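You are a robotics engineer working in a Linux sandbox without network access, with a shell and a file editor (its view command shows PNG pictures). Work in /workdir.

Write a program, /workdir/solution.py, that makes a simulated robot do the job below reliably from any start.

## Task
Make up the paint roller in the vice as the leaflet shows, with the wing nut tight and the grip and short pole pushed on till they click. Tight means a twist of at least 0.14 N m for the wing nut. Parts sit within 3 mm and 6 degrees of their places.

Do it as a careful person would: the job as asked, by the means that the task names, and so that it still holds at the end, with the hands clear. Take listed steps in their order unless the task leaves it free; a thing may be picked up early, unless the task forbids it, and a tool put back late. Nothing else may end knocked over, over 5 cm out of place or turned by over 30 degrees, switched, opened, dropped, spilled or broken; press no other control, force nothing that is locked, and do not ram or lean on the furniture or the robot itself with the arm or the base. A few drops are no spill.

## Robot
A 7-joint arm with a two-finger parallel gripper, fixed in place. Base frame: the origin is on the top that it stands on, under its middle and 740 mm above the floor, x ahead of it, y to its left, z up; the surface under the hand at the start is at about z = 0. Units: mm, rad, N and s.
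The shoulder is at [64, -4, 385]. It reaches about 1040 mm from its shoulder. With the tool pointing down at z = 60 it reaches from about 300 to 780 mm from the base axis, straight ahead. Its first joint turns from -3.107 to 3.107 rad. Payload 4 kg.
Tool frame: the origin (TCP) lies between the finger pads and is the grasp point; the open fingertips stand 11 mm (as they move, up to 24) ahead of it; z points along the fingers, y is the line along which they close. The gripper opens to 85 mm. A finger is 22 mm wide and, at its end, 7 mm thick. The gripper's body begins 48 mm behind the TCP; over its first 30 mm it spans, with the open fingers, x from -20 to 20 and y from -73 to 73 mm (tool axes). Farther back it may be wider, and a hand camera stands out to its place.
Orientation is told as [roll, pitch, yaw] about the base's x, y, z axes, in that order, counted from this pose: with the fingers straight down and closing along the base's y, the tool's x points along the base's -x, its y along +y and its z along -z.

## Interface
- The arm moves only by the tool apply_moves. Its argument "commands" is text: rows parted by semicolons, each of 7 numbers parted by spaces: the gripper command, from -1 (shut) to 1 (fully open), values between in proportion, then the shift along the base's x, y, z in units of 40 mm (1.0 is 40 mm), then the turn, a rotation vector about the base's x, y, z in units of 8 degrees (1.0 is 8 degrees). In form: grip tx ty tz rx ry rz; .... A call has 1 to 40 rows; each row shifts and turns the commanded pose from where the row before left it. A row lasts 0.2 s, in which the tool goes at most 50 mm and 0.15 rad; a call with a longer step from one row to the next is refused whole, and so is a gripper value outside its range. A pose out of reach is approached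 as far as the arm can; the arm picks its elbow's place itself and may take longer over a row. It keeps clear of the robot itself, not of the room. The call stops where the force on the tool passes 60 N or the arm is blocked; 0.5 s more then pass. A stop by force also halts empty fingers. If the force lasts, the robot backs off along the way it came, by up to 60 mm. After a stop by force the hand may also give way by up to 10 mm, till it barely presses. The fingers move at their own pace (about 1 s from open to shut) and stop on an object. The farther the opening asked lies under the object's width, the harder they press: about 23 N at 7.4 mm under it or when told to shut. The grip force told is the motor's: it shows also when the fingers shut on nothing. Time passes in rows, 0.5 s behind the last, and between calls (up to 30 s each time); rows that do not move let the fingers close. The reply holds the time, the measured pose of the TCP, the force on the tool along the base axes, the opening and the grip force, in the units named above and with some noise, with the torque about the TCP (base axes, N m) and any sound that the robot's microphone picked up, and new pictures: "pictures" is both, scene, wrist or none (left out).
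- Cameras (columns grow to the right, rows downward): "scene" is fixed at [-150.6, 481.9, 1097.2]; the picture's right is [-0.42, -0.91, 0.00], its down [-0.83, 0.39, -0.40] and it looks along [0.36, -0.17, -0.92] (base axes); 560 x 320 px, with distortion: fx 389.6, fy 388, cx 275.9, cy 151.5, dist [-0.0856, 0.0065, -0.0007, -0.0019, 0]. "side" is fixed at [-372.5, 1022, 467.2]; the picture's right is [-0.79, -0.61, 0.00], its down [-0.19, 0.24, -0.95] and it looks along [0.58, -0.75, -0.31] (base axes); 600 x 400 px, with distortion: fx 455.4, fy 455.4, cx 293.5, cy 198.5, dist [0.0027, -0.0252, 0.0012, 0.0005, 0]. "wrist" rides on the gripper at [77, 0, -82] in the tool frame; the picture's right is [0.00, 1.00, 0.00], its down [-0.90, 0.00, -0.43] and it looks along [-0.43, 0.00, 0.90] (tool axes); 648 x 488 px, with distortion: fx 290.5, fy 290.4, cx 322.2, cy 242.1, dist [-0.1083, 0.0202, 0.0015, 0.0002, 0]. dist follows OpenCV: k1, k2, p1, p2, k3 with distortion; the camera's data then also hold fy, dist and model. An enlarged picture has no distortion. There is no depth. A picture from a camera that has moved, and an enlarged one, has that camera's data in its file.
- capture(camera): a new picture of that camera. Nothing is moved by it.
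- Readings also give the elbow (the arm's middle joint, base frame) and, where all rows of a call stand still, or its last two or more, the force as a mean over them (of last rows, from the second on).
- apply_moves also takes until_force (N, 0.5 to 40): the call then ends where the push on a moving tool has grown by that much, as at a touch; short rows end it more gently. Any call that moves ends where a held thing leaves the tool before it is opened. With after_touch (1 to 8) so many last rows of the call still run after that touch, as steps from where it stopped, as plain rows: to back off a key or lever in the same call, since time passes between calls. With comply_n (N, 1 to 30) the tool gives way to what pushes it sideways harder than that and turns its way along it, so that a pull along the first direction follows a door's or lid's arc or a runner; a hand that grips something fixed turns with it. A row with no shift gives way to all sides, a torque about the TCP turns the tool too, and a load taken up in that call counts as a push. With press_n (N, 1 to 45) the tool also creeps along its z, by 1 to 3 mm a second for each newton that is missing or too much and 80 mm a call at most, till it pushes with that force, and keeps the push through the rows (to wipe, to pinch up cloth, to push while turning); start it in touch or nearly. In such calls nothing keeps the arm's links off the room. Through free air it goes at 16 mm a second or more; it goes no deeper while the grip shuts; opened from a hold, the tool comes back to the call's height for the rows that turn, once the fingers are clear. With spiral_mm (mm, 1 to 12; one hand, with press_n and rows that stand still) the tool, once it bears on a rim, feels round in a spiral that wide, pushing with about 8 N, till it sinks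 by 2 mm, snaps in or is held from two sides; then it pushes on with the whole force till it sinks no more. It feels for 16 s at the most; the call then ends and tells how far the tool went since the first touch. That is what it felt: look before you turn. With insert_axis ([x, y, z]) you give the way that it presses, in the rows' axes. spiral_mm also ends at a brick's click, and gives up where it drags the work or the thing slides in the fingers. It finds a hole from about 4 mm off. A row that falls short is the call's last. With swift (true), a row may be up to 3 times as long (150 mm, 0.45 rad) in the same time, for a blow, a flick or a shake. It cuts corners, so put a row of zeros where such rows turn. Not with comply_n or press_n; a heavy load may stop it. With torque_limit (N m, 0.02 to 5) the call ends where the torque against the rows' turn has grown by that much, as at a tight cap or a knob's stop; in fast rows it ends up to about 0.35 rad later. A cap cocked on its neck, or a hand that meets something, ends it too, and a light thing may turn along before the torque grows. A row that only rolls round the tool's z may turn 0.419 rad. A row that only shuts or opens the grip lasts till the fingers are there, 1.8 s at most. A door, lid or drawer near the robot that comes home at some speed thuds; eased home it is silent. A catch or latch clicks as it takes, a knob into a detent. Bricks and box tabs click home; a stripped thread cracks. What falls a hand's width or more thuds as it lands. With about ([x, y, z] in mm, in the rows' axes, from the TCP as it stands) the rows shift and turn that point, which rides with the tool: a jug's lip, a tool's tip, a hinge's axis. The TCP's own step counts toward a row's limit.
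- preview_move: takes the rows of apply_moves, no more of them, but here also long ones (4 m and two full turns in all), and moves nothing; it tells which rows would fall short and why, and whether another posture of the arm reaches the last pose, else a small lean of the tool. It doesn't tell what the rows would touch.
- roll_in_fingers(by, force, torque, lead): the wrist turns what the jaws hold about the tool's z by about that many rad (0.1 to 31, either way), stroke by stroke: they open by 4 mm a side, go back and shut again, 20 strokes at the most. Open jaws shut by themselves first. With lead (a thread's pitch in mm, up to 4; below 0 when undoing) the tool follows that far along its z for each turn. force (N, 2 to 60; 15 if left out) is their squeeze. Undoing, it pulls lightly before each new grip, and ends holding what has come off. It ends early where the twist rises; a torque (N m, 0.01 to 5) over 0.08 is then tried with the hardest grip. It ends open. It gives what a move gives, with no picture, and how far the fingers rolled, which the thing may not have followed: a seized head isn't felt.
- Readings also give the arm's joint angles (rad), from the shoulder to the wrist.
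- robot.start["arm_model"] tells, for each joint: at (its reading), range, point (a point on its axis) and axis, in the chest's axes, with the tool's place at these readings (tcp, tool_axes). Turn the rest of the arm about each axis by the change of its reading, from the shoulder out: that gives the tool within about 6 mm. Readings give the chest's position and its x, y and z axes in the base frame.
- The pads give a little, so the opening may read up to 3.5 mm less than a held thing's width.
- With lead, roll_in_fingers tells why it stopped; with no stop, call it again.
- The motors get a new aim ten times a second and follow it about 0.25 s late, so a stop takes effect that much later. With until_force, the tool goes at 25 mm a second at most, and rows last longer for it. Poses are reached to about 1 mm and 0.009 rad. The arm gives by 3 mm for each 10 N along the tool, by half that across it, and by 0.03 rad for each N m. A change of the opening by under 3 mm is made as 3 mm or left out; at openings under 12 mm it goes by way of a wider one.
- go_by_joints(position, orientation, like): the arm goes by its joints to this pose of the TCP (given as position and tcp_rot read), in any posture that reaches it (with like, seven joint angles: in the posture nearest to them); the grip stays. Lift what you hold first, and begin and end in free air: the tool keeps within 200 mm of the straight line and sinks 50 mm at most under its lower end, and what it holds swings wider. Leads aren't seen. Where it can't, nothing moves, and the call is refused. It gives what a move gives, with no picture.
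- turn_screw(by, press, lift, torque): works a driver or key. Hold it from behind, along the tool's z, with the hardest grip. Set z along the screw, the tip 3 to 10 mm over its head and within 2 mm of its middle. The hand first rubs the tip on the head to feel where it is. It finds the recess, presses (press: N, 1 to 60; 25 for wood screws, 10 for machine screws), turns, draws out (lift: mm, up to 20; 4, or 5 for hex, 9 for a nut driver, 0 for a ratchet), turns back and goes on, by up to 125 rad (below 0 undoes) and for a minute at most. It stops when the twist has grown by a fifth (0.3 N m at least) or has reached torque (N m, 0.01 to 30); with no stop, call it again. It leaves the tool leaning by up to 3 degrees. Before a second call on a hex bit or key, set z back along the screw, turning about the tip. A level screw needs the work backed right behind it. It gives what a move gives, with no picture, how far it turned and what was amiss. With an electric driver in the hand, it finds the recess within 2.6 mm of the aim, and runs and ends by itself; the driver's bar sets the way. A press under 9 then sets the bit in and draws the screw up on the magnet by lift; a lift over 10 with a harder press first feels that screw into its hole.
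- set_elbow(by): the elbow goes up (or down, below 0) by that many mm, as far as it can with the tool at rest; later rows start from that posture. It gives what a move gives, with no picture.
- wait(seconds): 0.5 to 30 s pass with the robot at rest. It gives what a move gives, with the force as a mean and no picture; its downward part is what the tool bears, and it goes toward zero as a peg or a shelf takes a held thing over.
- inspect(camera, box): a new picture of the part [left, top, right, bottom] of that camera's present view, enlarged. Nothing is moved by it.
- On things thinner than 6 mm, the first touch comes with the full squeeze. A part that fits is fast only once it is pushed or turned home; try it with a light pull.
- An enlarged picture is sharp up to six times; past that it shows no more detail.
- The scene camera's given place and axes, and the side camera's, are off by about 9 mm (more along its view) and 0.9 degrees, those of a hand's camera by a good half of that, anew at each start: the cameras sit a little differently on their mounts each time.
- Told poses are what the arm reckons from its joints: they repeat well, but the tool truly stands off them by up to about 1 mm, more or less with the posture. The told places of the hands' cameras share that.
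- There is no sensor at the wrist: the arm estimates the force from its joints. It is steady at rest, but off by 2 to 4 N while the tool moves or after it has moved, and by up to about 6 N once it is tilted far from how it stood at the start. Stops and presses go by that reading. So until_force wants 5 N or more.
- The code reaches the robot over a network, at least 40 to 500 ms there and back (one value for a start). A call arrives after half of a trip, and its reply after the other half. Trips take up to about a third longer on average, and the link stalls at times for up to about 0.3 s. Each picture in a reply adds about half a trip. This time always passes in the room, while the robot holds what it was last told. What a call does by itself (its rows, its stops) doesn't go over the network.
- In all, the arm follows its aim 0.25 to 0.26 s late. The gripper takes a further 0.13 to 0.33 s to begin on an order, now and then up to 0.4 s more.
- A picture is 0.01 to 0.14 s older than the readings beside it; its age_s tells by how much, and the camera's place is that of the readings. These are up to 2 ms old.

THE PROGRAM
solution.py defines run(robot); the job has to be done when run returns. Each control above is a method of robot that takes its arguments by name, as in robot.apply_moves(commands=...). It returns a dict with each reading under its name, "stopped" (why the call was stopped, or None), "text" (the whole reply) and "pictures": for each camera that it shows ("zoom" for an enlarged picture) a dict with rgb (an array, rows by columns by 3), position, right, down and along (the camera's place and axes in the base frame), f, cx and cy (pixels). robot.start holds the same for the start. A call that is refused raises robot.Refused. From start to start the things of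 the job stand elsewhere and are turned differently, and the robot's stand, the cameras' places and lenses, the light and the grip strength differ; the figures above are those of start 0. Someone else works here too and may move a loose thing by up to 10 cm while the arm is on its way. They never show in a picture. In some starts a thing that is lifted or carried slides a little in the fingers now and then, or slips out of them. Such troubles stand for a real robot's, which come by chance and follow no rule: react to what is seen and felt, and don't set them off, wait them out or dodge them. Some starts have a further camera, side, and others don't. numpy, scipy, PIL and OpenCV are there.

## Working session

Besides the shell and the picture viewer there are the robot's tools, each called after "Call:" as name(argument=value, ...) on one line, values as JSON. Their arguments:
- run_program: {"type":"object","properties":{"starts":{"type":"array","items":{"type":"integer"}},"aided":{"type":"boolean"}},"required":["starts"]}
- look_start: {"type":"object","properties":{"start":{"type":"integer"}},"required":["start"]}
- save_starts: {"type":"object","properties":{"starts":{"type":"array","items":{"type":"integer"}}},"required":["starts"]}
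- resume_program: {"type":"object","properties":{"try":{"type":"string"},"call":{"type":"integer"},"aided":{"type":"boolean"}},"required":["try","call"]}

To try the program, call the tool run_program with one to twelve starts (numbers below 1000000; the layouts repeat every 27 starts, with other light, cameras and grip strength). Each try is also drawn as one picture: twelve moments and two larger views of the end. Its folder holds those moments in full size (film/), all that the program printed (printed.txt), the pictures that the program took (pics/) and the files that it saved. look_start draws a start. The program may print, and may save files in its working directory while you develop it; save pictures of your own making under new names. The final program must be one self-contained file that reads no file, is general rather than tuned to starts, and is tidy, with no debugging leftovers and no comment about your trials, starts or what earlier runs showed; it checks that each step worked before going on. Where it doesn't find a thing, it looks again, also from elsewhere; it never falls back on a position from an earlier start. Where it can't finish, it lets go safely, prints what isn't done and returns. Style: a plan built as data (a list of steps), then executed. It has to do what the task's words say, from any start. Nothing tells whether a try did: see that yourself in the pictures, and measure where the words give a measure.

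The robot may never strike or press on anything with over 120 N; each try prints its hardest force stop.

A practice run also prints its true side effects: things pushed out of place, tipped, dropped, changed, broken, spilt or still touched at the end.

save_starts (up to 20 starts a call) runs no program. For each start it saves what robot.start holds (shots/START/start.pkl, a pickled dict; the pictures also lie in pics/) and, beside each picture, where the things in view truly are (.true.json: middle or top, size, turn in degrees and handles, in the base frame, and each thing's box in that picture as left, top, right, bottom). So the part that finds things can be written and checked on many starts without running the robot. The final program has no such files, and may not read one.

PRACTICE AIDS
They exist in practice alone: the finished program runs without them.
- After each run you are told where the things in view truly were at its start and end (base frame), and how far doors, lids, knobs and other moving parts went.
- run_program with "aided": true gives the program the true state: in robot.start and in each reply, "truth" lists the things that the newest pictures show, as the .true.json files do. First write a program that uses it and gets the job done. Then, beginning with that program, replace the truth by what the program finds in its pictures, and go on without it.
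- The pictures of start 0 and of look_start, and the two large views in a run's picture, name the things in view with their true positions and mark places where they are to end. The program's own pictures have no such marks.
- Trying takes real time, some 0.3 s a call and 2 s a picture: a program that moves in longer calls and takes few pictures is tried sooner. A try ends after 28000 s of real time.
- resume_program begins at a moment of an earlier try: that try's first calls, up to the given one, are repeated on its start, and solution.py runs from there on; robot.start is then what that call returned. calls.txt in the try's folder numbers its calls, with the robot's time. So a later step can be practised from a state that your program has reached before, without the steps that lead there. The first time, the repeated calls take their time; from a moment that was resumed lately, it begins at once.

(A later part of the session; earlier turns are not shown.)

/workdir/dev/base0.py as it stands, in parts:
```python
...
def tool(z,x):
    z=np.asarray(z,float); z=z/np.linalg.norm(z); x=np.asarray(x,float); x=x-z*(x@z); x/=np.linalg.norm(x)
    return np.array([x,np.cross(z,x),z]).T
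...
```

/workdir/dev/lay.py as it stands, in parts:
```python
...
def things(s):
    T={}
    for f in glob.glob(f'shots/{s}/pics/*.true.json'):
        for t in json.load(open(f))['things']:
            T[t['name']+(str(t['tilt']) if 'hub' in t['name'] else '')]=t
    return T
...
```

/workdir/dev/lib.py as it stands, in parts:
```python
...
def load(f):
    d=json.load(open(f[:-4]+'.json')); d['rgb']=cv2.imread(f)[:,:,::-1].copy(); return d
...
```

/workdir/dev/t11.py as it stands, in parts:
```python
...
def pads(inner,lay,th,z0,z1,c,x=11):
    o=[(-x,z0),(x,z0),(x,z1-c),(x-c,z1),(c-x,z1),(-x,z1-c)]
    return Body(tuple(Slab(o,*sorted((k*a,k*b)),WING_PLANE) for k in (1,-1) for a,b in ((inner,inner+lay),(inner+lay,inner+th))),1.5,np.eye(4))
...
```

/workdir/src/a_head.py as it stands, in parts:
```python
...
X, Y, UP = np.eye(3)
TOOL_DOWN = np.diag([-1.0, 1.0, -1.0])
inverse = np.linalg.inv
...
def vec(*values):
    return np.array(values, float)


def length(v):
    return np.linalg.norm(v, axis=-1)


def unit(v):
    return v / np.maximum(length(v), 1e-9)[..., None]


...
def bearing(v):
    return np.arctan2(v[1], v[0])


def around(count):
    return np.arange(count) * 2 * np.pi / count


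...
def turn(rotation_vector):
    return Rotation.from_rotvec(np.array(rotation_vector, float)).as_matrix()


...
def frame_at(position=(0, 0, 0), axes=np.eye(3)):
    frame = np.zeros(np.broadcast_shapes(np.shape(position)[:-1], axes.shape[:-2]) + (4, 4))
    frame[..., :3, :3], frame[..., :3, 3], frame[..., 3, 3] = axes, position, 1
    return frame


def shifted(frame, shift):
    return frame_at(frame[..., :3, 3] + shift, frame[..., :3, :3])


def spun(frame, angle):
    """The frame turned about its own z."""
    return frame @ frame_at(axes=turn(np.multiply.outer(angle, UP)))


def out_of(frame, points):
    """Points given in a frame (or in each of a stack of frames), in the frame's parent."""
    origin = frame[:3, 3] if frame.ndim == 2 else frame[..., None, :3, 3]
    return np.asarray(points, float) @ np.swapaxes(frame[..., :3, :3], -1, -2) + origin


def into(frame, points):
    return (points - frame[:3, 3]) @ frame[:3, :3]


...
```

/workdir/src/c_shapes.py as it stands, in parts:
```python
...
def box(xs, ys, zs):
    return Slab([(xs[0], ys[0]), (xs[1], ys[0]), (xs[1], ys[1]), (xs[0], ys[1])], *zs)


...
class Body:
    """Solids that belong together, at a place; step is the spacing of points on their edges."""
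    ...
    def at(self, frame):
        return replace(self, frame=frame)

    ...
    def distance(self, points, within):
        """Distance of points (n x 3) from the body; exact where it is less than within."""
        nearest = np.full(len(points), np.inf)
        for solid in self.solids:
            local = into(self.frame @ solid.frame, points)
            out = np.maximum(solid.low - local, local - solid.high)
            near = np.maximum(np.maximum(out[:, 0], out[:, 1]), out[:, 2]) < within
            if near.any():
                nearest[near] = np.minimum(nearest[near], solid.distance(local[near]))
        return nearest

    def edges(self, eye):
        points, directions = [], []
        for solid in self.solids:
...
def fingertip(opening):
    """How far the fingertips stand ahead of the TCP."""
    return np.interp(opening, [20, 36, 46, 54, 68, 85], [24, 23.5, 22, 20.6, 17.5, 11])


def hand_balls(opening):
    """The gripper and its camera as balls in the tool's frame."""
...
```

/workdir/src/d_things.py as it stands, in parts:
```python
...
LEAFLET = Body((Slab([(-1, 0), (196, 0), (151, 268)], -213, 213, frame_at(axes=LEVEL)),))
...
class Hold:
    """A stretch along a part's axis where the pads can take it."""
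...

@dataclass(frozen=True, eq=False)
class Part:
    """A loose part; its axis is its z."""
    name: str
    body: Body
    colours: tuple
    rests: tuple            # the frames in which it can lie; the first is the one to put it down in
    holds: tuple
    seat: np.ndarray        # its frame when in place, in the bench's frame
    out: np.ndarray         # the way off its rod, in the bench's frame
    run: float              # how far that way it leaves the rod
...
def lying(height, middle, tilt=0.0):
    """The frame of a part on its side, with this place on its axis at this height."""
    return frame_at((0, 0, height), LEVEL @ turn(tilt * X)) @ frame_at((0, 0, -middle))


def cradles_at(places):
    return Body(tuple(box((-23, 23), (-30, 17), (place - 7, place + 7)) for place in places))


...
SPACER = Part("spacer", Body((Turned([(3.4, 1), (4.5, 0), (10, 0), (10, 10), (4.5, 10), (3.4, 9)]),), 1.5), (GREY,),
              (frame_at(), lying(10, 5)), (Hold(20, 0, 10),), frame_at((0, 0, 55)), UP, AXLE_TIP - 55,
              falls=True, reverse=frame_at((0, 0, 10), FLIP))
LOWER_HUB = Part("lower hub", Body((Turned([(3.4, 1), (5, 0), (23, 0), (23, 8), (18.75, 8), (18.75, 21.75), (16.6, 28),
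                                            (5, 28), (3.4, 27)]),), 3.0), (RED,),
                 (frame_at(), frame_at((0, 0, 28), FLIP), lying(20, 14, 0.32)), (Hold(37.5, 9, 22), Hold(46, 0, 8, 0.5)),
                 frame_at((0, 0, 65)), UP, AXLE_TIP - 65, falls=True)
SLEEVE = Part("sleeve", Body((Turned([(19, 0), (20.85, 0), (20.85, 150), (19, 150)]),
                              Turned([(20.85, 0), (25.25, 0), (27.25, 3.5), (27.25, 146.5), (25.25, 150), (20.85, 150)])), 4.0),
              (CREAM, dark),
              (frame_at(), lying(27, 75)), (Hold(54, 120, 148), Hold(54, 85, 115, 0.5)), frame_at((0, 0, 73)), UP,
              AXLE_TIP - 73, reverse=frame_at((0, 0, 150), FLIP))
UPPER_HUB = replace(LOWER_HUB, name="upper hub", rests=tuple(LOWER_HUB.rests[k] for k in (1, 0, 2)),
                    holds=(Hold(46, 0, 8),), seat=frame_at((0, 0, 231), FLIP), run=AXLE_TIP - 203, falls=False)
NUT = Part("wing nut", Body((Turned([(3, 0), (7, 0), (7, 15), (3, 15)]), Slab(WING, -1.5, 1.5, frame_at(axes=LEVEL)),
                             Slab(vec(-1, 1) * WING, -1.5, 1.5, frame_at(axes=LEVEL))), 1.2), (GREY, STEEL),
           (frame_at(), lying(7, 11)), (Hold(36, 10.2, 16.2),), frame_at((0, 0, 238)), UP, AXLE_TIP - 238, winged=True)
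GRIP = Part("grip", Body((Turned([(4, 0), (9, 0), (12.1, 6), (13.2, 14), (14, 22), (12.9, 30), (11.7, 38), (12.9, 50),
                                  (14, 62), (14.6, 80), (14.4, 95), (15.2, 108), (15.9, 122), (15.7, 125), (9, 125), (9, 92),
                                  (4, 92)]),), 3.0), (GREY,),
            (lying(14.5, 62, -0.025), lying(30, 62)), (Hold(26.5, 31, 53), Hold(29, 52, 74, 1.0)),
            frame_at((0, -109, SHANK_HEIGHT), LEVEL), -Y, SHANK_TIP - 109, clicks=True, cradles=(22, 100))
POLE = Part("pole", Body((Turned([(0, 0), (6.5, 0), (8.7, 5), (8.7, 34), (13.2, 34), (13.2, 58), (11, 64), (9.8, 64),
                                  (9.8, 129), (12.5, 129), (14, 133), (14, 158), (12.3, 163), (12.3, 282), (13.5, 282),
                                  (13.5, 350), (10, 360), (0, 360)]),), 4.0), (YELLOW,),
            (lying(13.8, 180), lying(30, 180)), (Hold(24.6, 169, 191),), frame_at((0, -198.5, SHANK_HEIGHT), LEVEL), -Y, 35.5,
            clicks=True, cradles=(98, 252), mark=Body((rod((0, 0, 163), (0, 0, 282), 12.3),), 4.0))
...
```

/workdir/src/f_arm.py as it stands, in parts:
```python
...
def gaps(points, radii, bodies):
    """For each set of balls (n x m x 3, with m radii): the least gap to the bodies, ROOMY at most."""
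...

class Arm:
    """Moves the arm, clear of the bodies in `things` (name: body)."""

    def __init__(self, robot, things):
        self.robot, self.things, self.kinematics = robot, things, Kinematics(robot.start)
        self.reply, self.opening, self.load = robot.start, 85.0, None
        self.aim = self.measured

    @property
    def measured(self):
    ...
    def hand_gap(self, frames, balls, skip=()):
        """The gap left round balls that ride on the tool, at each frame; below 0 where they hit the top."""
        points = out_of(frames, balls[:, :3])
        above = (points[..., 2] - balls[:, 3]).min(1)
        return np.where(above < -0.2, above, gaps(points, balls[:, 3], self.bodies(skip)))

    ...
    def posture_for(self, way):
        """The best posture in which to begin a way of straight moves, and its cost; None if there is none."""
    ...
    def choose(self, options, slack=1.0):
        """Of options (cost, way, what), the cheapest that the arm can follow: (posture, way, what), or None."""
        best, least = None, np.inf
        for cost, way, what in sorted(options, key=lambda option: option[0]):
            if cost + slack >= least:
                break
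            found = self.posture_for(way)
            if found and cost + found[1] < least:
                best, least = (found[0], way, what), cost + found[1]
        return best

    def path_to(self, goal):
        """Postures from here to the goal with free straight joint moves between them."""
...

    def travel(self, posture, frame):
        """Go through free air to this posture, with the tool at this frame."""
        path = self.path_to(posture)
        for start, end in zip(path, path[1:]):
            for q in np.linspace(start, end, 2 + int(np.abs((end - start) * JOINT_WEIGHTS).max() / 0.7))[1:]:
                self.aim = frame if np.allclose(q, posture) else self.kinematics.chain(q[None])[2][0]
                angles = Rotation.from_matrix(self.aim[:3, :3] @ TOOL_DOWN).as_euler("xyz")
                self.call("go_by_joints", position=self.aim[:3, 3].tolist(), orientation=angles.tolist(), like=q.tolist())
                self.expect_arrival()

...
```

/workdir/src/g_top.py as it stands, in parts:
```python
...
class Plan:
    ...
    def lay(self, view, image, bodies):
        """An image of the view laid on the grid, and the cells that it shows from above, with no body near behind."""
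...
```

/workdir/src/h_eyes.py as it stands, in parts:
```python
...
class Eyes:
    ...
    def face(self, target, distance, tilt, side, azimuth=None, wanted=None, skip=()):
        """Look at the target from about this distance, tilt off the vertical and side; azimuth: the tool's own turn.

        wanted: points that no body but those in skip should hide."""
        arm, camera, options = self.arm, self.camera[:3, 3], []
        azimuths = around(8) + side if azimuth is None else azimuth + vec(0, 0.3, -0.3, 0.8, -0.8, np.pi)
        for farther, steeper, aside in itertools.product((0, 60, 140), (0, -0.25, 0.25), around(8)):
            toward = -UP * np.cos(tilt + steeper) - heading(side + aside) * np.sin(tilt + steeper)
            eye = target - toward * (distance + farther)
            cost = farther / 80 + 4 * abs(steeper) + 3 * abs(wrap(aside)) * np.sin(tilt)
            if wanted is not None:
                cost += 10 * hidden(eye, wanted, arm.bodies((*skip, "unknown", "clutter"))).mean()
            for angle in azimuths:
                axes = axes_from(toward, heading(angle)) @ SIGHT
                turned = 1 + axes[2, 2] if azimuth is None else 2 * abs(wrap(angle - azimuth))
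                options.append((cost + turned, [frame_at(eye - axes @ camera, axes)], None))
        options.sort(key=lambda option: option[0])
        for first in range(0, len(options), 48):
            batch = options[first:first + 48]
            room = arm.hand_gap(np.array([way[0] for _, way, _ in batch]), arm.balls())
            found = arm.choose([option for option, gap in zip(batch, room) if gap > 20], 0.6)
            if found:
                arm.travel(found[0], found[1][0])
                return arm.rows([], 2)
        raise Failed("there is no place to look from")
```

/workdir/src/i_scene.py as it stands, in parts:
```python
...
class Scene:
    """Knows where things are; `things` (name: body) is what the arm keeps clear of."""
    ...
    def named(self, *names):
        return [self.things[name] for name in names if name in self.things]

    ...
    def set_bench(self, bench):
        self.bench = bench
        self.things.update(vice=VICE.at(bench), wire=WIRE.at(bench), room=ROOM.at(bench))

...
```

```bash
cd /workdir; python3 - <<'E'
p='src/d_things.py'; s=open(p).read()
s=s.replace("(Hold(26.5, 31, 53), Hold(29, 52, 74, 1.0))","(Hold(29, 40, 62), Hold(29, 56, 78, 0.3))")
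open(p,'w').write(s)

p='src/c_shapes.py'; s=open(p).read()
s=s.replace('''        nearest = np.full(len(points), np.inf)
        for solid in self.solids:
            local = into(self.frame @ solid.frame, points)
''','''        nearest = np.full(len(points), np.inf)
        if not len(points):
            return nearest
        low, high = points.min(0), points.max(0)
        for solid in self.solids:
            frame = self.frame @ solid.frame
            middle, half = into(frame, (low + high) / 2), (high - low) / 2 @ np.abs(frame[:3, :3]) + within
            if (middle + half < solid.low).any() or (middle - half > solid.high).any():
                continue
            local = into(frame, points)
''')
open(p,'w').write(s)

p='src/f_arm.py'; s=open(p).read()
s=s.replace('''class Arm:
''','''@dataclass(frozen=True, eq=False)
class Route:
    """A way (frames of the tool, with straight moves between them) and the posture to begin it in."""
    cost: float
    way: np.ndarray
    posture: np.ndarray


class Arm:
''')
s=s.replace('''        """Of options (cost, way, what), the cheapest that the arm can follow: (posture, way, what), or None."""
        best, least = None, np.inf
        for cost, way, what in sorted(options, key=lambda option: option[0]):
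            if cost + slack >= least:
                break
            found = self.posture_for(way)
            if found and cost + found[1] < least:
                best, least = (found[0], way, what), cost + found[1]
        return best
''','''        """Of options (cost, way), the cheapest route that the arm can follow, or None."""
        best = None
        for cost, way in sorted(options, key=lambda option: option[0]):
            if best and cost + slack >= best.cost:
                break
            found = self.posture_for(way)
            if found and (not best or cost + found[1] < best.cost):
                best = Route(cost + found[1], np.array(way), found[0])
        return best
''')
s=s.replace('''    def travel(self, posture, frame):
        """Go through free air to this posture, with the tool at this frame."""
        path = self.path_to(posture)
''','''    def travel(self, route):
        """Go through free air to the beginning of a route."""
        path = self.path_to(route.posture)
''')
s=s.replace("self.aim = frame if np.allclose(q, posture) else","self.aim = route.way[0] if np.allclose(q, route.posture) else")
open(p,'w').write(s)

p='src/h_eyes.py'; s=open(p).read()
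s=s.replace("[frame_at(eye - axes @ camera, axes)], None))","[frame_at(eye - axes @ camera, axes)]))")
s=s.replace("for _, way, _ in batch","for _, way in batch")
s=s.replace("arm.travel(found[0], found[1][0])","arm.travel(found)")
open(p,'w').write(s)
E
cat > src/j_grasp.py <<'E'


# ---------------------------------------------------------------- planning how to hold and to mount a part

CLEAR = 1.2
WIDER_TO_TAKE, WIDER_TO_LEAVE = 18.0, 12.0
LEAD_IN = 20.0


@dataclass(frozen=True, eq=False)
class Grasp:
    """The tool's frame in the part's frame, and the part's width between the pads."""
    tool: np.ndarray
    width: float
    cost: float


def grasps(hold, lean, bodies):
    """Places for the pads on a hold, with the tool leaning off the part's axis and clear of the bodies; best first."""
    axes, tip, balls = turn(lean * Y) @ TOOL_DOWN, fingertip(hold.width), hand_balls(hold.width + 3)
    across, depth = np.array(list(itertools.product((0, 2, -2, 4, -4, 6, -6, 8, -8), (2, 3, 4, 5, 6, 8, 10, 13, 16)))).T
    middles = np.stack([across, 0 * depth, tip - depth], 1)
    line = middles[:, None] + np.linspace(-0.5, 0.5, 25)[:, None] * (hold.end - hold.start) * axes[2]
    inside = np.minimum(11 - np.abs(line[..., 0]), 18.5 - np.abs(line[..., 2] - tip + 18.5))
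    covered = np.clip(inside / 2.5, 0, 1).mean(1) * (hold.end - hold.start)
    costs = hold.cost + 8 / np.maximum(covered, 0.1) + 0.03 * np.abs(across) + 0.02 * np.abs(depth - 13)
    tools = frame_at((hold.start + hold.end) / 2 * UP - middles @ axes.T, axes)
    good = (covered > 2.5) & (gaps(out_of(tools, balls[:, :3]), balls[:, 3], bodies) > 0.85)
    return [Grasp(tools[k], hold.width, costs[k]) for k in np.argsort(costs) if good[k]]


def tilt_cost(tools):
    """Tools that point down and close level are liked best."""
    return 2 * (1 + tools[..., 2, 2]) + 4 * tools[..., 2, 1] ** 2


class Planner:
    """Finds routes for the hand."""

    def __init__(self, scene):
        self.scene, self.arm = scene, scene.arm

    def room_along(self, ways, *openings):
        """The least gap round the hand along each way (n x 2 frames), at all these openings."""
        count = 2 + int(length(ways[0, 1, :3, 3] - ways[0, 0, :3, 3]) / 8)
        frames = np.linspace(ways[:, 0], ways[:, 1], count, axis=1).reshape(-1, 4, 4)
        balls = np.concatenate([hand_balls(min(opening, 85)) for opening in openings])
        return self.arm.hand_gap(frames, balls).reshape(-1, count)

    def holdings(self, part):
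        """The grasps that the top leaves free: (least cost, grasp, the tool's frames for it)."""
        lying_at, seat = self.scene.things[part.name].frame, inverse(self.scene.bench @ part.seat)
        near = [part.body.at(np.eye(4))] + [body.at(seat @ body.frame)
                                            for body in self.scene.named(*(other.name for other in self.scene.mounted))]
        frames = [lying_at] + ([] if part.reverse is None else [lying_at @ part.reverse])
        frames = np.concatenate([spun(frame, vec(-1, 1) * np.pi / 2 if part.winged else around(36)) for frame in frames])
        for hold, lean in itertools.product(part.holds, around(36)):
            axes = frames[:, :3, :3] @ turn(lean * Y) @ TOOL_DOWN
            left, balls = frames[(axes[:, 2, 2] < -0.45) & (np.abs(axes[:, 2, 1]) < 0.55)], hand_balls(hold.width)
            for grasp in grasps(hold, lean, near) if len(left) else []:
                tools = left @ grasp.tool
                free = (out_of(tools, balls[:, :3])[..., 2] - balls[:, 3]).min(1) > CLEAR
                if free.any():
                    yield grasp.cost + tilt_cost(tools[free]).min(), grasp, tools[free]
                left = left[~free]

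    def taking(self, grasp, tools):
        """The best route down to one of these frames and up again: hover, grasp, lifted."""
        sides = tools[:, :3, 1]
        ways = np.stack([shifted(tools, 55 * unit(UP - sides * sides[:, 2:])), tools, shifted(tools, 60 * UP)], 1)
        room = self.room_along(ways, grasp.width + WIDER_TO_TAKE).min(1)
        costs = grasp.cost + tilt_cost(tools) + 0.3 * np.maximum(7 - room, 0)
        return self.arm.choose(zip(costs[room > 2], ways[room > 2]))

    def mounting(self, part, grasp):
        """The best route that brings a held part onto its rod: before the rod, home or as near as can be, away."""
        out, lead = self.scene.bench[:3, :3] @ part.out, part.run + LEAD_IN
        homes = spun(self.scene.bench @ part.seat, around(24)) @ grasp.tool
        starts = shifted(homes, lead * out)
        room = np.minimum.accumulate(self.room_along(np.stack([starts, homes], 1), grasp.width + 6,
                                                     grasp.width + WIDER_TO_LEAVE), 1)
        short = np.linspace(lead, 0, room.shape[1])
        options = []
        for last in range(len(short) - 1, 6, -3) if part.falls else [-1]:
            ends = shifted(homes, short[last] * out)
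            ways = np.stack([starts, ends, shifted(ends, -80 * ends[:, :3, 2])], 1)[room[:, last] > 2.5]
            if len(ways):
                least = np.minimum(room[room[:, last] > 2.5, last], self.room_along(ways[:, 1:], grasp.width + WIDER_TO_LEAVE).min(1))
                costs = tilt_cost(ways[:, 0]) + 0.3 * np.maximum(7 - least, 0) + 0.05 * short[last]
                options += zip(costs[least > 2.5], ways[least > 2.5])
        return self.arm.choose(options)

    def fetching(self, part):
        """The grasp that is best for taking a part and mounting it, with the route to take it."""
        best, least = None, np.inf
        for floor, grasp, tools in sorted(self.holdings(part), key=lambda holding: holding[0]):
            seated = tilt_cost(spun(self.scene.bench @ part.seat, around(24)) @ grasp.tool).min()
            taking = floor + seated + 2.5 < least and self.taking(grasp, tools)
            mounting = taking and taking.cost + seated + 1 < least and self.mounting(part, grasp)
            if mounting and taking.cost + mounting.cost < least:
                best, least = (grasp, taking, mounting), taking.cost + mounting.cost
        return best
E
cat > dev/t23.py <<'E'
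exec(open('dev/lib.py').read())
sys.path.insert(0,'dev'); import lay
class Fake:
    def __init__(s,st): s.start=st
def make(s):
    T=lay.things(s); st=pickle.load(open(f'shots/{s}/start.pkl','rb')); o,R,a=lay.frame(T)
    sc=Scene(Fake(st)); del sc.things['unknown']; sc.set_bench(frame_at((*o,0),turn(a*UP)))
    ly=(R.T@(np.array(T['leaflet']['centre'][:2])-o)) if 'leaflet' in T else (245,-160)
    sc.things['leaflet']=LEAFLET.at(sc.bench@frame_at((ly[0]-97,ly[1],0)))
    for p,n in ((SPACER,'spacer bush'),(LOWER_HUB,'roller hub0'),(UPPER_HUB,'roller hub180'),(SLEEVE,'fleece sleeve')):
        sc.things[p.name]=p.body.at(shifted(p.rests[0],vec(*T[n]['centre'][:2],0)))
    t=T['wing nut']; sc.things['wing nut']=NUT.body.at(frame_at((*t['centre'][:2],0),turn(np.radians(t['yaw'])*UP))@NUT.rests[1])
    for p,n,m in ((GRIP,'roller grip',62.5),(POLE,'short click pole',180)):
        f=frame_at((*T[n]['centre'][:2],0),turn(a*UP))@lying(30,m); sc.things[p.name]=p.body.at(f); sc.things[p.name+' cradles']=cradles_at(p.cradles).at(f)
    sc.things['clutter']=Body((box((-130,130),(300,520),(0,70)),),frame=sc.bench) if s!=9 else Body((box((-130,130),(345,520),(0,70)),),frame=sc.bench)
    return sc
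if __name__=='__main__':
  for s in map(int,sys.argv[1:]):
    sc=make(s); P=Planner(sc); print('start',s)
    for part in (SPACER,LOWER_HUB,SLEEVE,UPPER_HUB,NUT,GRIP,POLE):
        t0=time.time(); r=P.fetching(part)
        if r is None: print('  ',part.name,'NONE')
        else:
            g,t,m=r; inv=inverse(g.tool); ang=lambda f:(int(np.degrees(np.arccos(-f[2,2]))),int(np.degrees(np.arcsin(f[2,1]))),int(np.degrees(bearing(f[:3,0]))))
            short=(m.way[1]@inv-sc.bench@part.seat)[:3,3]
            print(f'   {part.name:10s} lean {np.degrees(np.arctan2(-g.tool[0,2],-g.tool[2,2])):.0f} w {g.width} org {inv[:3,3].round(1)} c {g.cost:.1f} take {t.cost:.1f} {ang(t.way[1])} mount {m.cost:.1f} {ang(m.way[1])} short {length(short):.0f}  {time.time()-t0:.1f}s',flush=True)
        sc.things[part.name]=part.body.at(sc.bench@part.seat); sc.mounted.append(part)
E
python3 dev/t23.py 0 9
```

```text
start 0
   spacer     lean -40 w 20 org [11.2  0.  25.8] c 1.8 take 2.7 (40, 0, 80) mount 3.6 (40, 0, -75) short 48  15.4s
   lower hub  lean -40 w 37.5 org [16.   0.  31.1] c 1.2 take 2.5 (40, 0, 59) mount 3.2 (40, 0, -75) short 24  11.3s/workdir/dev/t23.py:24: RuntimeWarning: invalid value encountered in arccos
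  g,t,m=r; inv=inverse(g.tool); ang=lambda f:(int(np.degrees(np.arccos(-f[2,2]))),int(np.degrees(np.arcsin(f[2,1]))),int(np.degrees(bearing(f[:3,0]))))
Traceback (most recent call last):
  File "/workdir/dev/t23.py", line 26, in <module>
    print(f'   {part.name:10s} lean {np.degrees(np.arctan2(-g.tool[0,2],-g.tool[2,2])):.0f} w {g.width} org {inv[:3,3].round(1)} c {g.cost:.1f} take {t.cost:.1f} {ang(t.way[1])} mount {m.cost:.1f} {ang(m.way[1])} short {length(short):.0f}  {time.time()-t0:.1f}s',flush=True)
                                                                                                                                                                   ~~~^^^^^^^^^^
  File "/workdir/dev/t23.py", line 24, in <lambda>
    g,t,m=r; inv=inverse(g.tool); ang=lambda f:(int(np.degrees(np.arccos(-f[2,2]))),int(np.degrees(np.arcsin(f[2,1]))),int(np.degrees(bearing(f[:3,0]))))
                                                ~~~^^^^^^^^^^^^^^^^^^^^^^^^^^^^^^^^
ValueError: cannot convert float NaN to integer
```

```bash
cd /workdir; sed -i 's/np.arccos(-f\[2,2\])/np.arccos(np.clip(-f[2,2],-1,1))/' dev/t23.py; cat > dev/t24.py <<'E'
exec(open('dev/t23.py').read().split("if __name__")[0])
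sc=make(0); P=Planner(sc); part=SPACER
H=sorted(P.holdings(part),key=lambda h:h[0])
for f,g,t in H: print(round(f,2),round(np.degrees(np.arctan2(-g.tool[0,2],-g.tool[2,2]))),inverse(g.tool)[:3,3].round(1),len(t))
for f,g,t in H:
    if round(np.degrees(np.arctan2(-g.tool[0,2],-g.tool[2,2]))) in(-40,-50,60):
        homes=spun(sc.bench@part.seat,around(24))@g.tool; st=shifted(homes,215*UP)
        room=P.room_along(np.stack([st,homes],1),26,32)
        print(room[:,10:].round(0).astype(int))
        print([(P.arm.posture_for([a,b]) or (0,-1))[1] for a,b in zip(st,homes)])
E
python3 dev/t24.py
```

```text
1.4 180 [-0.  0. 16.] 36
1.4 0 [-0.  0. 26.] 36
1.66 170 [ 7.1  0.  16.1] 36
1.66 10 [-8.9  0.  25.9] 36
1.66 -170 [-7.1  0.  16.1] 36
1.66 -10 [ 8.9  0.  25.9] 36
1.91 -160 [-4.3  0.  17.3] 36
1.91 20 [-7.7  0.  26.7] 36
1.91 160 [ 4.3  0.  17.3] 36
1.91 -20 [ 7.7  0.  26.7] 36
2.1 -150 [-5.5  0.  17.7] 36
2.1 -30 [10.5  0.  26.3] 36
2.1 30 [-10.5   0.   26.3] 36
2.1 150 [ 5.5  0.  17.7] 36
2.28 40 [-11.2   0.   25.8] 36
2.28 140 [ 4.8  0.  18.2] 36
2.28 -140 [-4.8  0.  18.2] 36
2.28 -40 [11.2  0.  25.8] 36
2.48 -130 [-4.2  0.  18.8] 36
2.48 50 [-11.8   0.   25.2] 36
2.72 60 [-12.3   0.   24.5] 36
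2.72 -120 [-3.7  0.  19.5] 36
[[  8   8   8   8   8   4   2  -1  -3  -6  -7  -7  -7  -7  -7  -7  -7  -7]
 [  8   8   8   8   8   6   4   0  -1  -2  -2  -2  -2  -2  -2  -2  -2  -2]
 [  8   8   8   8   8   8   5   1  -3  -3  -3  -3  -3  -3  -3  -3  -3  -3]
 [  8   8   8   8   8   8   7   1  -2  -2  -2  -2  -2  -4 -10 -15 -18 -19]
 [  8   8   8   8   8   8   8   5   3   3   3   3   3  -1  -6 -10 -11 -11]
 [  8   8   8   8   8   8   8   8   8   8   8   8   2  -5 -12 -18 -23 -27]
 [  8   8   8   8   8   8   8   8   4  -4 -12 -20 -12  -9 -17 -24 -32 -38]
 [  8   8   8   8   8   8   8   7   6   6   6   6   2  -5 -12 -18 -23 -27]
 [  8   8   8   8   8   8   8   3   1   1   1   1   1  -1  -6 -10 -11 -11]
 [  8   8   8   8   8   8   6   1  -3  -3  -3  -3  -3  -4 -10 -15 -18 -19]
 [  8   8   8   8   8   8   5   1  -3  -3  -3  -3  -3  -3  -3  -3  -3  -3]
 [  8   8   8   8   8   5   3   1   0  -4  -5  -5  -5  -5  -5  -5  -5  -5]
 [  8   8   8   8   8   4   1  -1  -5  -7  -9  -9 -11 -12 -12 -12 -12 -12]
 [  8   8   8   8   8   5   3   0  -5 -11 -11 -12 -20 -21 -21 -21 -21 -21]
 [  8   8   8   8   8   8   6   0  -5 -10 -11 -11 -15 -15 -15 -23 -23 -23]
 [  8   8   8   8   8   8   7   1  -4  -7 -10 -10 -10 -10 -15 -20 -22 -26]
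 [  8   8   8   8   8   8   8   6   1  -3  -5 -11 -17 -17 -17 -24 -31 -37]
 [  8   8   8   8   8   8   8   8   5  -1  -4 -12 -19 -20 -20 -25 -33 -41]
 [  8   8   8   8   8   8   8   8   5  -3  -4  -9 -13 -14 -17 -25 -33 -41]
 [  8   8   8   8   8   8   8   8   4  -1  -4 -12 -20 -21 -21 -25 -33 -41]
 [  8   8   8   8   8   8   8   5  -1  -6  -8  -9 -12 -12 -15 -21 -28 -32]
 [  8   8   8   8   8   8   7  -1  -5  -8 -11 -11 -11 -11 -15 -23 -24 -24]
 [  8   8   8   8   8   7   5  -1  -5 -10 -10 -12 -19 -19 -19 -19 -21 -21]
 [  8   8   8   8   8   4   2   0  -5 -10 -10 -11 -16 -18 -18 -18 -18 -18]]
[np.float64(0.673685890783543), np.float64(0.6879733893732316), np.float64(0.7153401674980615), np.float64(1.053728132116348), np.float64(1.443007408616417), np.float64(1.894672724272745), -1, np.float64(1.2329621142449183), np.float64(0.5189918787632741), np.float64(0.41129817629022414), np.float64(0.39595688495466397), np.float64(0.39423454508660605), np.float64(0.4060521046959207), np.float64(0.809833878293821), -1, -1, -1, -1, -1, np.float64(2.002112073132043), np.float64(0.8702753763638729), np.float64(0.538823791453021), np.float64(0.6783470623910122), np.float64(0.6705762571692626)]
[[ 10  10  10  10  10   4   1  -3  -5  -6  -6  -6  -6  -6  -6  -6  -6  -6]
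 [ 10  10  10  10  10   6   2  -3 -10 -10 -11 -11 -11 -11 -11 -11 -11 -11]
 [ 10  10  10  10  10   9   3  -3 -10 -10 -18 -21 -21 -21 -21 -21 -21 -21]
 [ 10  10  10  10  10  10   3  -3 -10 -11 -11 -11 -11 -13 -13 -13 -13 -13]
 [ 10  10  10  10  10  10   6  -2  -7  -8 -10 -13 -19 -22 -22 -22 -22 -22]
 [ 10  10  10  10  10  10   8   0  -6 -10 -18 -19 -21 -24 -25 -25 -25 -25]
 [ 10  10  10  10  10  10   8   0  -2 -10 -18 -20 -21 -24 -27 -27 -27 -27]
 [ 10  10  10  10  10  10   7   0  -7  -9 -14 -14 -21 -23 -23 -23 -23 -23]
 [ 10  10  10  10  10  10   4  -3  -9  -9 -10 -11 -16 -18 -18 -18 -18 -18]
 [ 10  10  10  10  10  10   3  -3 -10 -11 -15 -15 -15 -15 -15 -15 -15 -15]
 [ 10  10  10  10  10   7   2  -3 -10 -10 -16 -19 -19 -19 -19 -19 -19 -19]
 [ 10  10  10  10  10   5   2  -2  -8  -9  -9  -9  -9  -9  -9  -9  -9  -9]
 [ 10  10  10  10  10   4   1  -2  -2  -4  -4  -4  -4  -4  -4  -4  -4  -4]
 [ 10  10  10  10  10   6   3   2   0  -1  -2  -2  -2  -2  -2  -2  -2  -2]
 [ 10  10  10  10  10   9   7   4   0  -1  -1  -1  -1  -1  -1  -1  -1  -1]
 [ 10  10  10  10  10  10  10   7   3  -2   0  -2  -4  -4  -2  -2  -2  -2]
 [ 10  10  10  10  10  10  10  10   8   2  -6 -14 -22 -19 -12  -9  -9  -9]
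 [ 10  10  10  10  10  10   5   2   3  -1  -8 -13 -20 -22 -24 -23 -20 -18]
 [ 10  10  10  10  10  10   7   0  -7 -11 -17 -24 -32 -40 -48 -43 -47 -47]
 [ 10  10  10  10  10  10   5   2   3  -1  -8 -13 -20 -22 -24 -23 -20 -18]
 [ 10  10  10  10  10  10  10   9   5   2  -6 -14 -22 -19 -12  -9  -9  -9]
 [ 10  10  10  10  10  10   9   6   1  -2   0  -2  -4  -4  -2  -2  -2  -2]
 [ 10  10  10  10  10   8   6   3  -1  -1  -1  -1  -1  -1  -1  -1  -1  -1]
 [ 10  10  10  10  10   5   2   2   1  -2  -2  -2  -2  -2  -2  -2  -2  -2]]
[-1, -1, -1, -1, -1, -1, -1, -1, -1, np.float64(2.053702351447174), np.float64(1.4739343404120417), np.float64(1.4312361129057005), np.float64(1.432845675523799), np.float64(1.2621041899845329), np.float64(1.262041484666247), -1, -1, -1, -1, -1, np.float64(0.7270236105164628), np.float64(1.3155389178193007), -1, -1]
```

```bash
cd /workdir; (python3 dev/t23.py 0 2 3 4 5 > /tmp/a.txt 2>&1 &) ; python3 dev/t23.py 9 6 7 8 10 13 > /tmp/b.txt 2>&1; cat /tmp/a.txt /tmp/b.txt
```

```text
start 0
   spacer     lean -40 w 20 org [11.2  0.  25.8] c 1.8 take 2.7 (40, 0, 80) mount 3.6 (40, 0, -75) short 48  28.5s
   lower hub  lean -40 w 37.5 org [16.   0.  31.1] c 1.2 take 2.5 (40, 0, 59) mount 3.2 (40, 0, -75) short 24  17.2s
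   sleeve     lean -0 w 54 org [ -0.    0.  141.6] c 0.3 take 2.3 (0, 0, 30) mount 0.2 (0, 0, 104) short 0  1.1s
   upper hub  lean 180 w 46 org [-0.  0. 14.] c 1.4 take 1.8 (0, 0, -170) mount 1.8 (0, 0, -89) short 0  0.5s
   wing nut NONE
   grip       lean 90 w 29 org [-51.    0.   10.7] c 0.4 take 1.6 (10, 10, -90) mount 0.9 (0, 0, -90) short 0  1.2s
   pole       lean 90 w 24.6 org [-180.     0.    10.9] c 0.4 take 1.3 (0, 0, -90) mount 1.5 (14, 14, -90) short 0  0.7s
start 2
   spacer     lean -40 w 20 org [11.2  0.  25.8] c 1.8 take 2.7 (40, 0, -9) mount 1.1 (40, 0, 180) short 0  22.0s
   lower hub  lean -40 w 37.5 org [16.   0.  31.1] c 1.2 take 2.6 (40, 0, 30) mount 1.1 (40, 0, 180) short 0  13.0s
   sleeve     lean -0 w 54 org [ -0.    0.  141.6] c 0.3 take 0.9 (0, 0, -9) mount 0.2 (0, 0, 104) short 0  1.2s
   upper hub  lean 180 w 46 org [-0.  0. 14.] c 1.4 take 2.0 (0, 0, -170) mount 1.5 (0, 0, 120) short 0  0.5s
   wing nut   lean 90 w 36 org [-13.2   0.   18.5] c 1.5 take 2.0 (0, 0, 38) mount 2.7 (89, 0, 104) short 0  0.8s
   grip       lean 90 w 29 org [-51.    0.   10.7] c 0.4 take 1.0 (0, 0, -90) mount 0.5 (0, 0, -90) short 0  1.1s
   pole       lean 90 w 24.6 org [-180.     0.    10.9] c 0.4 take 1.0 (0, 0, -90) mount 0.9 (14, 14, -90) short 0  0.7s
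start 3
   spacer     lean -40 w 20 org [11.2  0.  25.8] c 1.8 take 3.1 (40, 0, 30) mount 1.2 (40, 0, 180) short 0  23.0s
   lower hub  lean -40 w 37.5 org [16.   0.  31.1] c 1.2 take 2.7 (40, 0, -90) mount 1.2 (40, 0, 180) short 0  12.3s
   sleeve     lean -0 w 54 org [ -0.    0.  141.6] c 0.3 take 0.8 (0, 0, -9) mount 0.4 (0, 0, 104) short 0  1.2s
   upper hub  lean 160 w 46 org [-7.4  0.  15.2] c 1.8 take 2.5 (20, 0, -170) mount 2.0 (20, 0, -59) short 0  1.3s
   wing nut NONE
   grip       lean 90 w 29 org [-51.    0.   10.7] c 0.4 take 1.1 (0, 0, -90) mount 0.6 (0, 0, -90) short 0  1.2s
   pole       lean 90 w 24.6 org [-180.     0.    10.9] c 0.4 take 1.0 (0, 0, -90) mount 0.8 (14, 14, -90) short 0  0.6s
start 4
   spacer     lean -40 w 20 org [11.2  0.  25.8] c 1.8 take 3.0 (40, 0, 119) mount 3.1 (40, 0, -75) short 48  26.0s
   lower hub  lean -40 w 37.5 org [16.   0.  31.1] c 1.2 take 2.4 (40, 0, -9) mount 1.9 (40, 0, -75) short 24  8.5s
   sleeve     lean -0 w 54 org [ -0.    0.  141.6] c 0.3 take 0.8 (0, 0, -9) mount 0.6 (0, 0, 149) short 0  1.6s
   upper hub  lean 160 w 46 org [-7.4  0.  15.2] c 1.8 take 2.9 (20, 0, 60) mount 2.1 (20, 0, 120) short 0  1.6s
   wing nut   lean 90 w 36 org [-13.2   0.   18.5] c 1.5 take 2.4 (0, 0, 177) mount 3.0 (89, 0, -59) short 0  1.0s
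   grip       lean 90 w 29 org [-51.    0.   10.7] c 0.4 take 0.8 (0, 0, -45) mount 0.3 (0, 0, -45) short 0  1.5s
   pole       lean 90 w 24.6 org [-180.     0.    10.9] c 0.4 take 0.8 (0, 0, -45) mount 0.3 (0, 0, -45) short 0  0.7s
start 5
   spacer     lean -40 w 20 org [11.2  0.  25.8] c 1.8 take 2.9 (40, 0, -70) mount 1.7 (40, 0, 0) short 0  23.3s
   lower hub  lean -40 w 37.5 org [16.   0.  31.1] c 1.2 take 2.5 (40, 0, -90) mount 1.6 (40, 0, 0) short 0  12.4s
   sleeve     lean -0 w 54 org [ -0.    0.  141.6] c 0.3 take 1.0 (0, 0, -9) mount 0.5 (0, 0, 104) short 0  1.5s
   upper hub  lean 180 w 46 org [-0.  0. 14.] c 1.4 take 2.0 (0, 0, -170) mount 1.7 (0, 0, 120) short 0  0.7s
   wing nut   lean 90 w 36 org [-13.2   0.   18.5] c 1.5 take 2.0 (0, 0, -178) mount 2.7 (89, 0, 104) short 0  1.1s
   grip       lean 90 w 29 org [-51.    0.   10.7] c 0.4 take 1.8 (10, 10, -90) mount 0.9 (0, 0, -90) short 0  1.5s
   pole       lean 90 w 24.6 org [-180.     0.    10.9] c 0.4 take 1.0 (0, 0, -90) mount 0.8 (14, 14, -90) short 0  0.8s
start 9
   spacer     lean -40 w 20 org [11.2  0.  25.8] c 1.8 take 3.3 (40, 0, 80) mount 1.2 (40, 0, 104) short 0  23.0s
   lower hub  lean -40 w 37.5 org [16.   0.  31.1] c 1.2 take 2.8 (40, 0, 89) mount 1.2 (40, 0, 104) short 0  14.1s
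   sleeve     lean -0 w 54 org [ -0.    0.  141.6] c 0.3 take 1.3 (0, 0, -9) mount 0.7 (0, 0, 104) short 0  1.3s
   upper hub  lean 180 w 46 org [-0.  0. 14.] c 1.4 take 2.2 (0, 0, -170) mount 2.0 (0, 0, 120) short 0  1.1s
   wing nut NONE
   grip       lean -70 w 29 org [47.9  0.  28.2] c 0.4 take 3.4 (35, -30, 79) mount 1.6 (24, -14, 84) short 0  4.2s
   pole       lean -80 w 24.6 org [177.3   0.   42.1] c 0.4 take 1.7 (9, 0, 90) mount 1.3 (9, 0, 90) short 0  1.8s
start 6
   spacer     lean -40 w 20 org [11.2  0.  25.8] c 1.8 take 3.0 (40, 0, -50) mount 1.6 (40, 0, 180) short 0  23.4s
   lower hub  lean -40 w 37.5 org [16.   0.  31.1] c 1.2 take 2.6 (40, 0, -30) mount 1.6 (40, 0, 180) short 0  13.5s
   sleeve     lean 10 w 54 org [-23.3   0.  139.6] c 0.3 take 1.0 (9, 0, 19) mount 0.6 (9, 0, 104) short 0  1.5s
   upper hub  lean 180 w 46 org [-0.  0. 14.] c 1.4 take 1.9 (0, 0, -170) mount 1.9 (0, 0, -75) short 0  0.5s
   wing nut   lean -90 w 36 org [13.2  0.  18.5] c 1.5 take 2.4 (0, 0, 111) mount 3.0 (90, 0, 105) short 0  0.8s
   grip       lean 90 w 29 org [-51.    0.   10.7] c 0.4 take 1.4 (0, 0, -90) mount 1.1 (0, 0, -90) short 0  1.0s
   pole       lean -100 w 24.6 org [177.3   0.  -20.4] c 0.4 take 1.1 (9, 0, 90) mount 1.6 (17, -14, 92) short 0  1.0s
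start 7
   spacer     lean -40 w 20 org [11.2  0.  25.8] c 1.8 take 2.9 (40, 0, 49) mount 1.4 (40, 0, 104) short 0  23.9s
   lower hub  lean -40 w 37.5 org [16.   0.  31.1] c 1.2 take 2.6 (40, 0, -90) mount 1.4 (40, 0, 104) short 0  11.0s
   sleeve     lean -0 w 54 org [ -0.    0.  141.6] c 0.3 take 0.9 (0, 0, -9) mount 0.5 (0, 0, 104) short 0  1.3s
   upper hub  lean 180 w 46 org [-0.  0. 14.] c 1.4 take 1.9 (0, 0, -170) mount 1.7 (0, 0, 120) short 0  0.4s
   wing nut   lean 90 w 36 org [-13.2   0.   18.5] c 1.5 take 2.1 (0, 0, 36) mount 2.7 (89, 0, 104) short 0  0.8s
   grip       lean 90 w 29 org [-51.    0.   10.7] c 0.4 take 1.8 (10, 10, -90) mount 0.9 (0, 0, -90) short 0  1.0s
   pole       lean 90 w 24.6 org [-180.     0.    10.9] c 0.4 take 1.0 (0, 0, -90) mount 0.9 (14, 14, -90) short 0  0.5s
start 8
   spacer     lean -40 w 20 org [11.2  0.  25.8] c 1.8 take 3.1 (40, 0, -110) mount 1.0 (40, 0, 180) short 0  13.5s
   lower hub  lean -40 w 37.5 org [16.   0.  31.1] c 1.2 take 2.6 (40, 0, -150) mount 1.0 (40, 0, 180) short 0  13.7s
   sleeve     lean -0 w 54 org [ -0.    0.  141.6] c 0.3 take 0.7 (0, 0, -9) mount 0.2 (0, 0, 104) short 0  1.2s
   upper hub  lean 180 w 46 org [-0.  0. 14.] c 1.4 take 1.8 (0, 0, -170) mount 1.4 (0, 0, 120) short 0  0.7s
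   wing nut   lean 90 w 36 org [-13.2   0.   18.5] c 1.5 take 2.1 (0, 0, 108) mount 2.7 (89, 0, 104) short 0  0.9s
   grip       lean 90 w 29 org [-51.    0.   10.7] c 0.4 take 1.0 (0, 0, -90) mount 0.5 (0, 0, -90) short 0  1.3s
   pole       lean 90 w 24.6 org [-180.     0.    10.9] c 0.4 take 1.0 (0, 0, -90) mount 0.9 (14, 14, -90) short 0  0.6s
start 10
   spacer     lean -40 w 20 org [11.2  0.  25.8] c 1.8 take 2.9 (40, 0, 49) mount 1.0 (40, 0, 135) short 0  23.9s
   lower hub  lean -40 w 37.5 org [16.   0.  31.1] c 1.2 take 3.7 (40, 0, 99) mount 1.0 (40, 0, 135) short 0  11.5s
   sleeve     lean -0 w 54 org [ -0.    0.  141.6] c 0.3 take 1.0 (0, 0, -9) mount 0.5 (0, 0, 59) short 0  1.2s
   upper hub  lean 180 w 46 org [-0.  0. 14.] c 1.4 take 2.4 (0, 0, 90) mount 2.1 (0, 0, -165) short 0  1.3s
   wing nut NONE
   grip       lean 90 w 29 org [-51.    0.   10.7] c 0.4 take 1.3 (0, 0, -135) mount 0.6 (0, 0, -135) short 0  1.4s
   pole       lean 90 w 24.6 org [-180.     0.    10.9] c 0.4 take 1.0 (0, 0, -135) mount 1.3 (0, 0, -135) short 0  0.7s
start 13
   spacer     lean -40 w 20 org [11.2  0.  25.8] c 1.8 take 3.1 (40, 0, 39) mount 1.4 (40, 0, 180) short 0  18.8s
   lower hub  lean -40 w 37.5 org [16.   0.  31.1] c 1.2 take 2.8 (40, 0, 89) mount 1.4 (40, 0, 180) short 0  8.3s
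   sleeve     lean 10 w 54 org [-23.3   0.  139.6] c 0.3 take 1.2 (9, 0, 19) mount 0.7 (9, 0, 104) short 0  1.3s
   upper hub  lean 180 w 46 org [-0.  0. 14.] c 1.4 take 2.2 (0, 0, -170) mount 2.0 (0, 0, 120) short 0  1.0s
   wing nut   lean 90 w 36 org [-13.2   0.   18.5] c 1.5 take 2.2 (0, 0, -170) mount 2.8 (89, 0, 104) short 0  0.9s
   grip       lean -90 w 29 org [51.   0.  10.7] c 0.4 take 1.8 (9, -9, 90) mount 0.9 (0, 0, 90) short 0  1.3s
   pole       lean 90 w 24.6 org [-180.     0.    10.9] c 0.4 take 1.1 (0, 0, -90) mount 0.9 (14, 14, -90) short 0  0.6s
```

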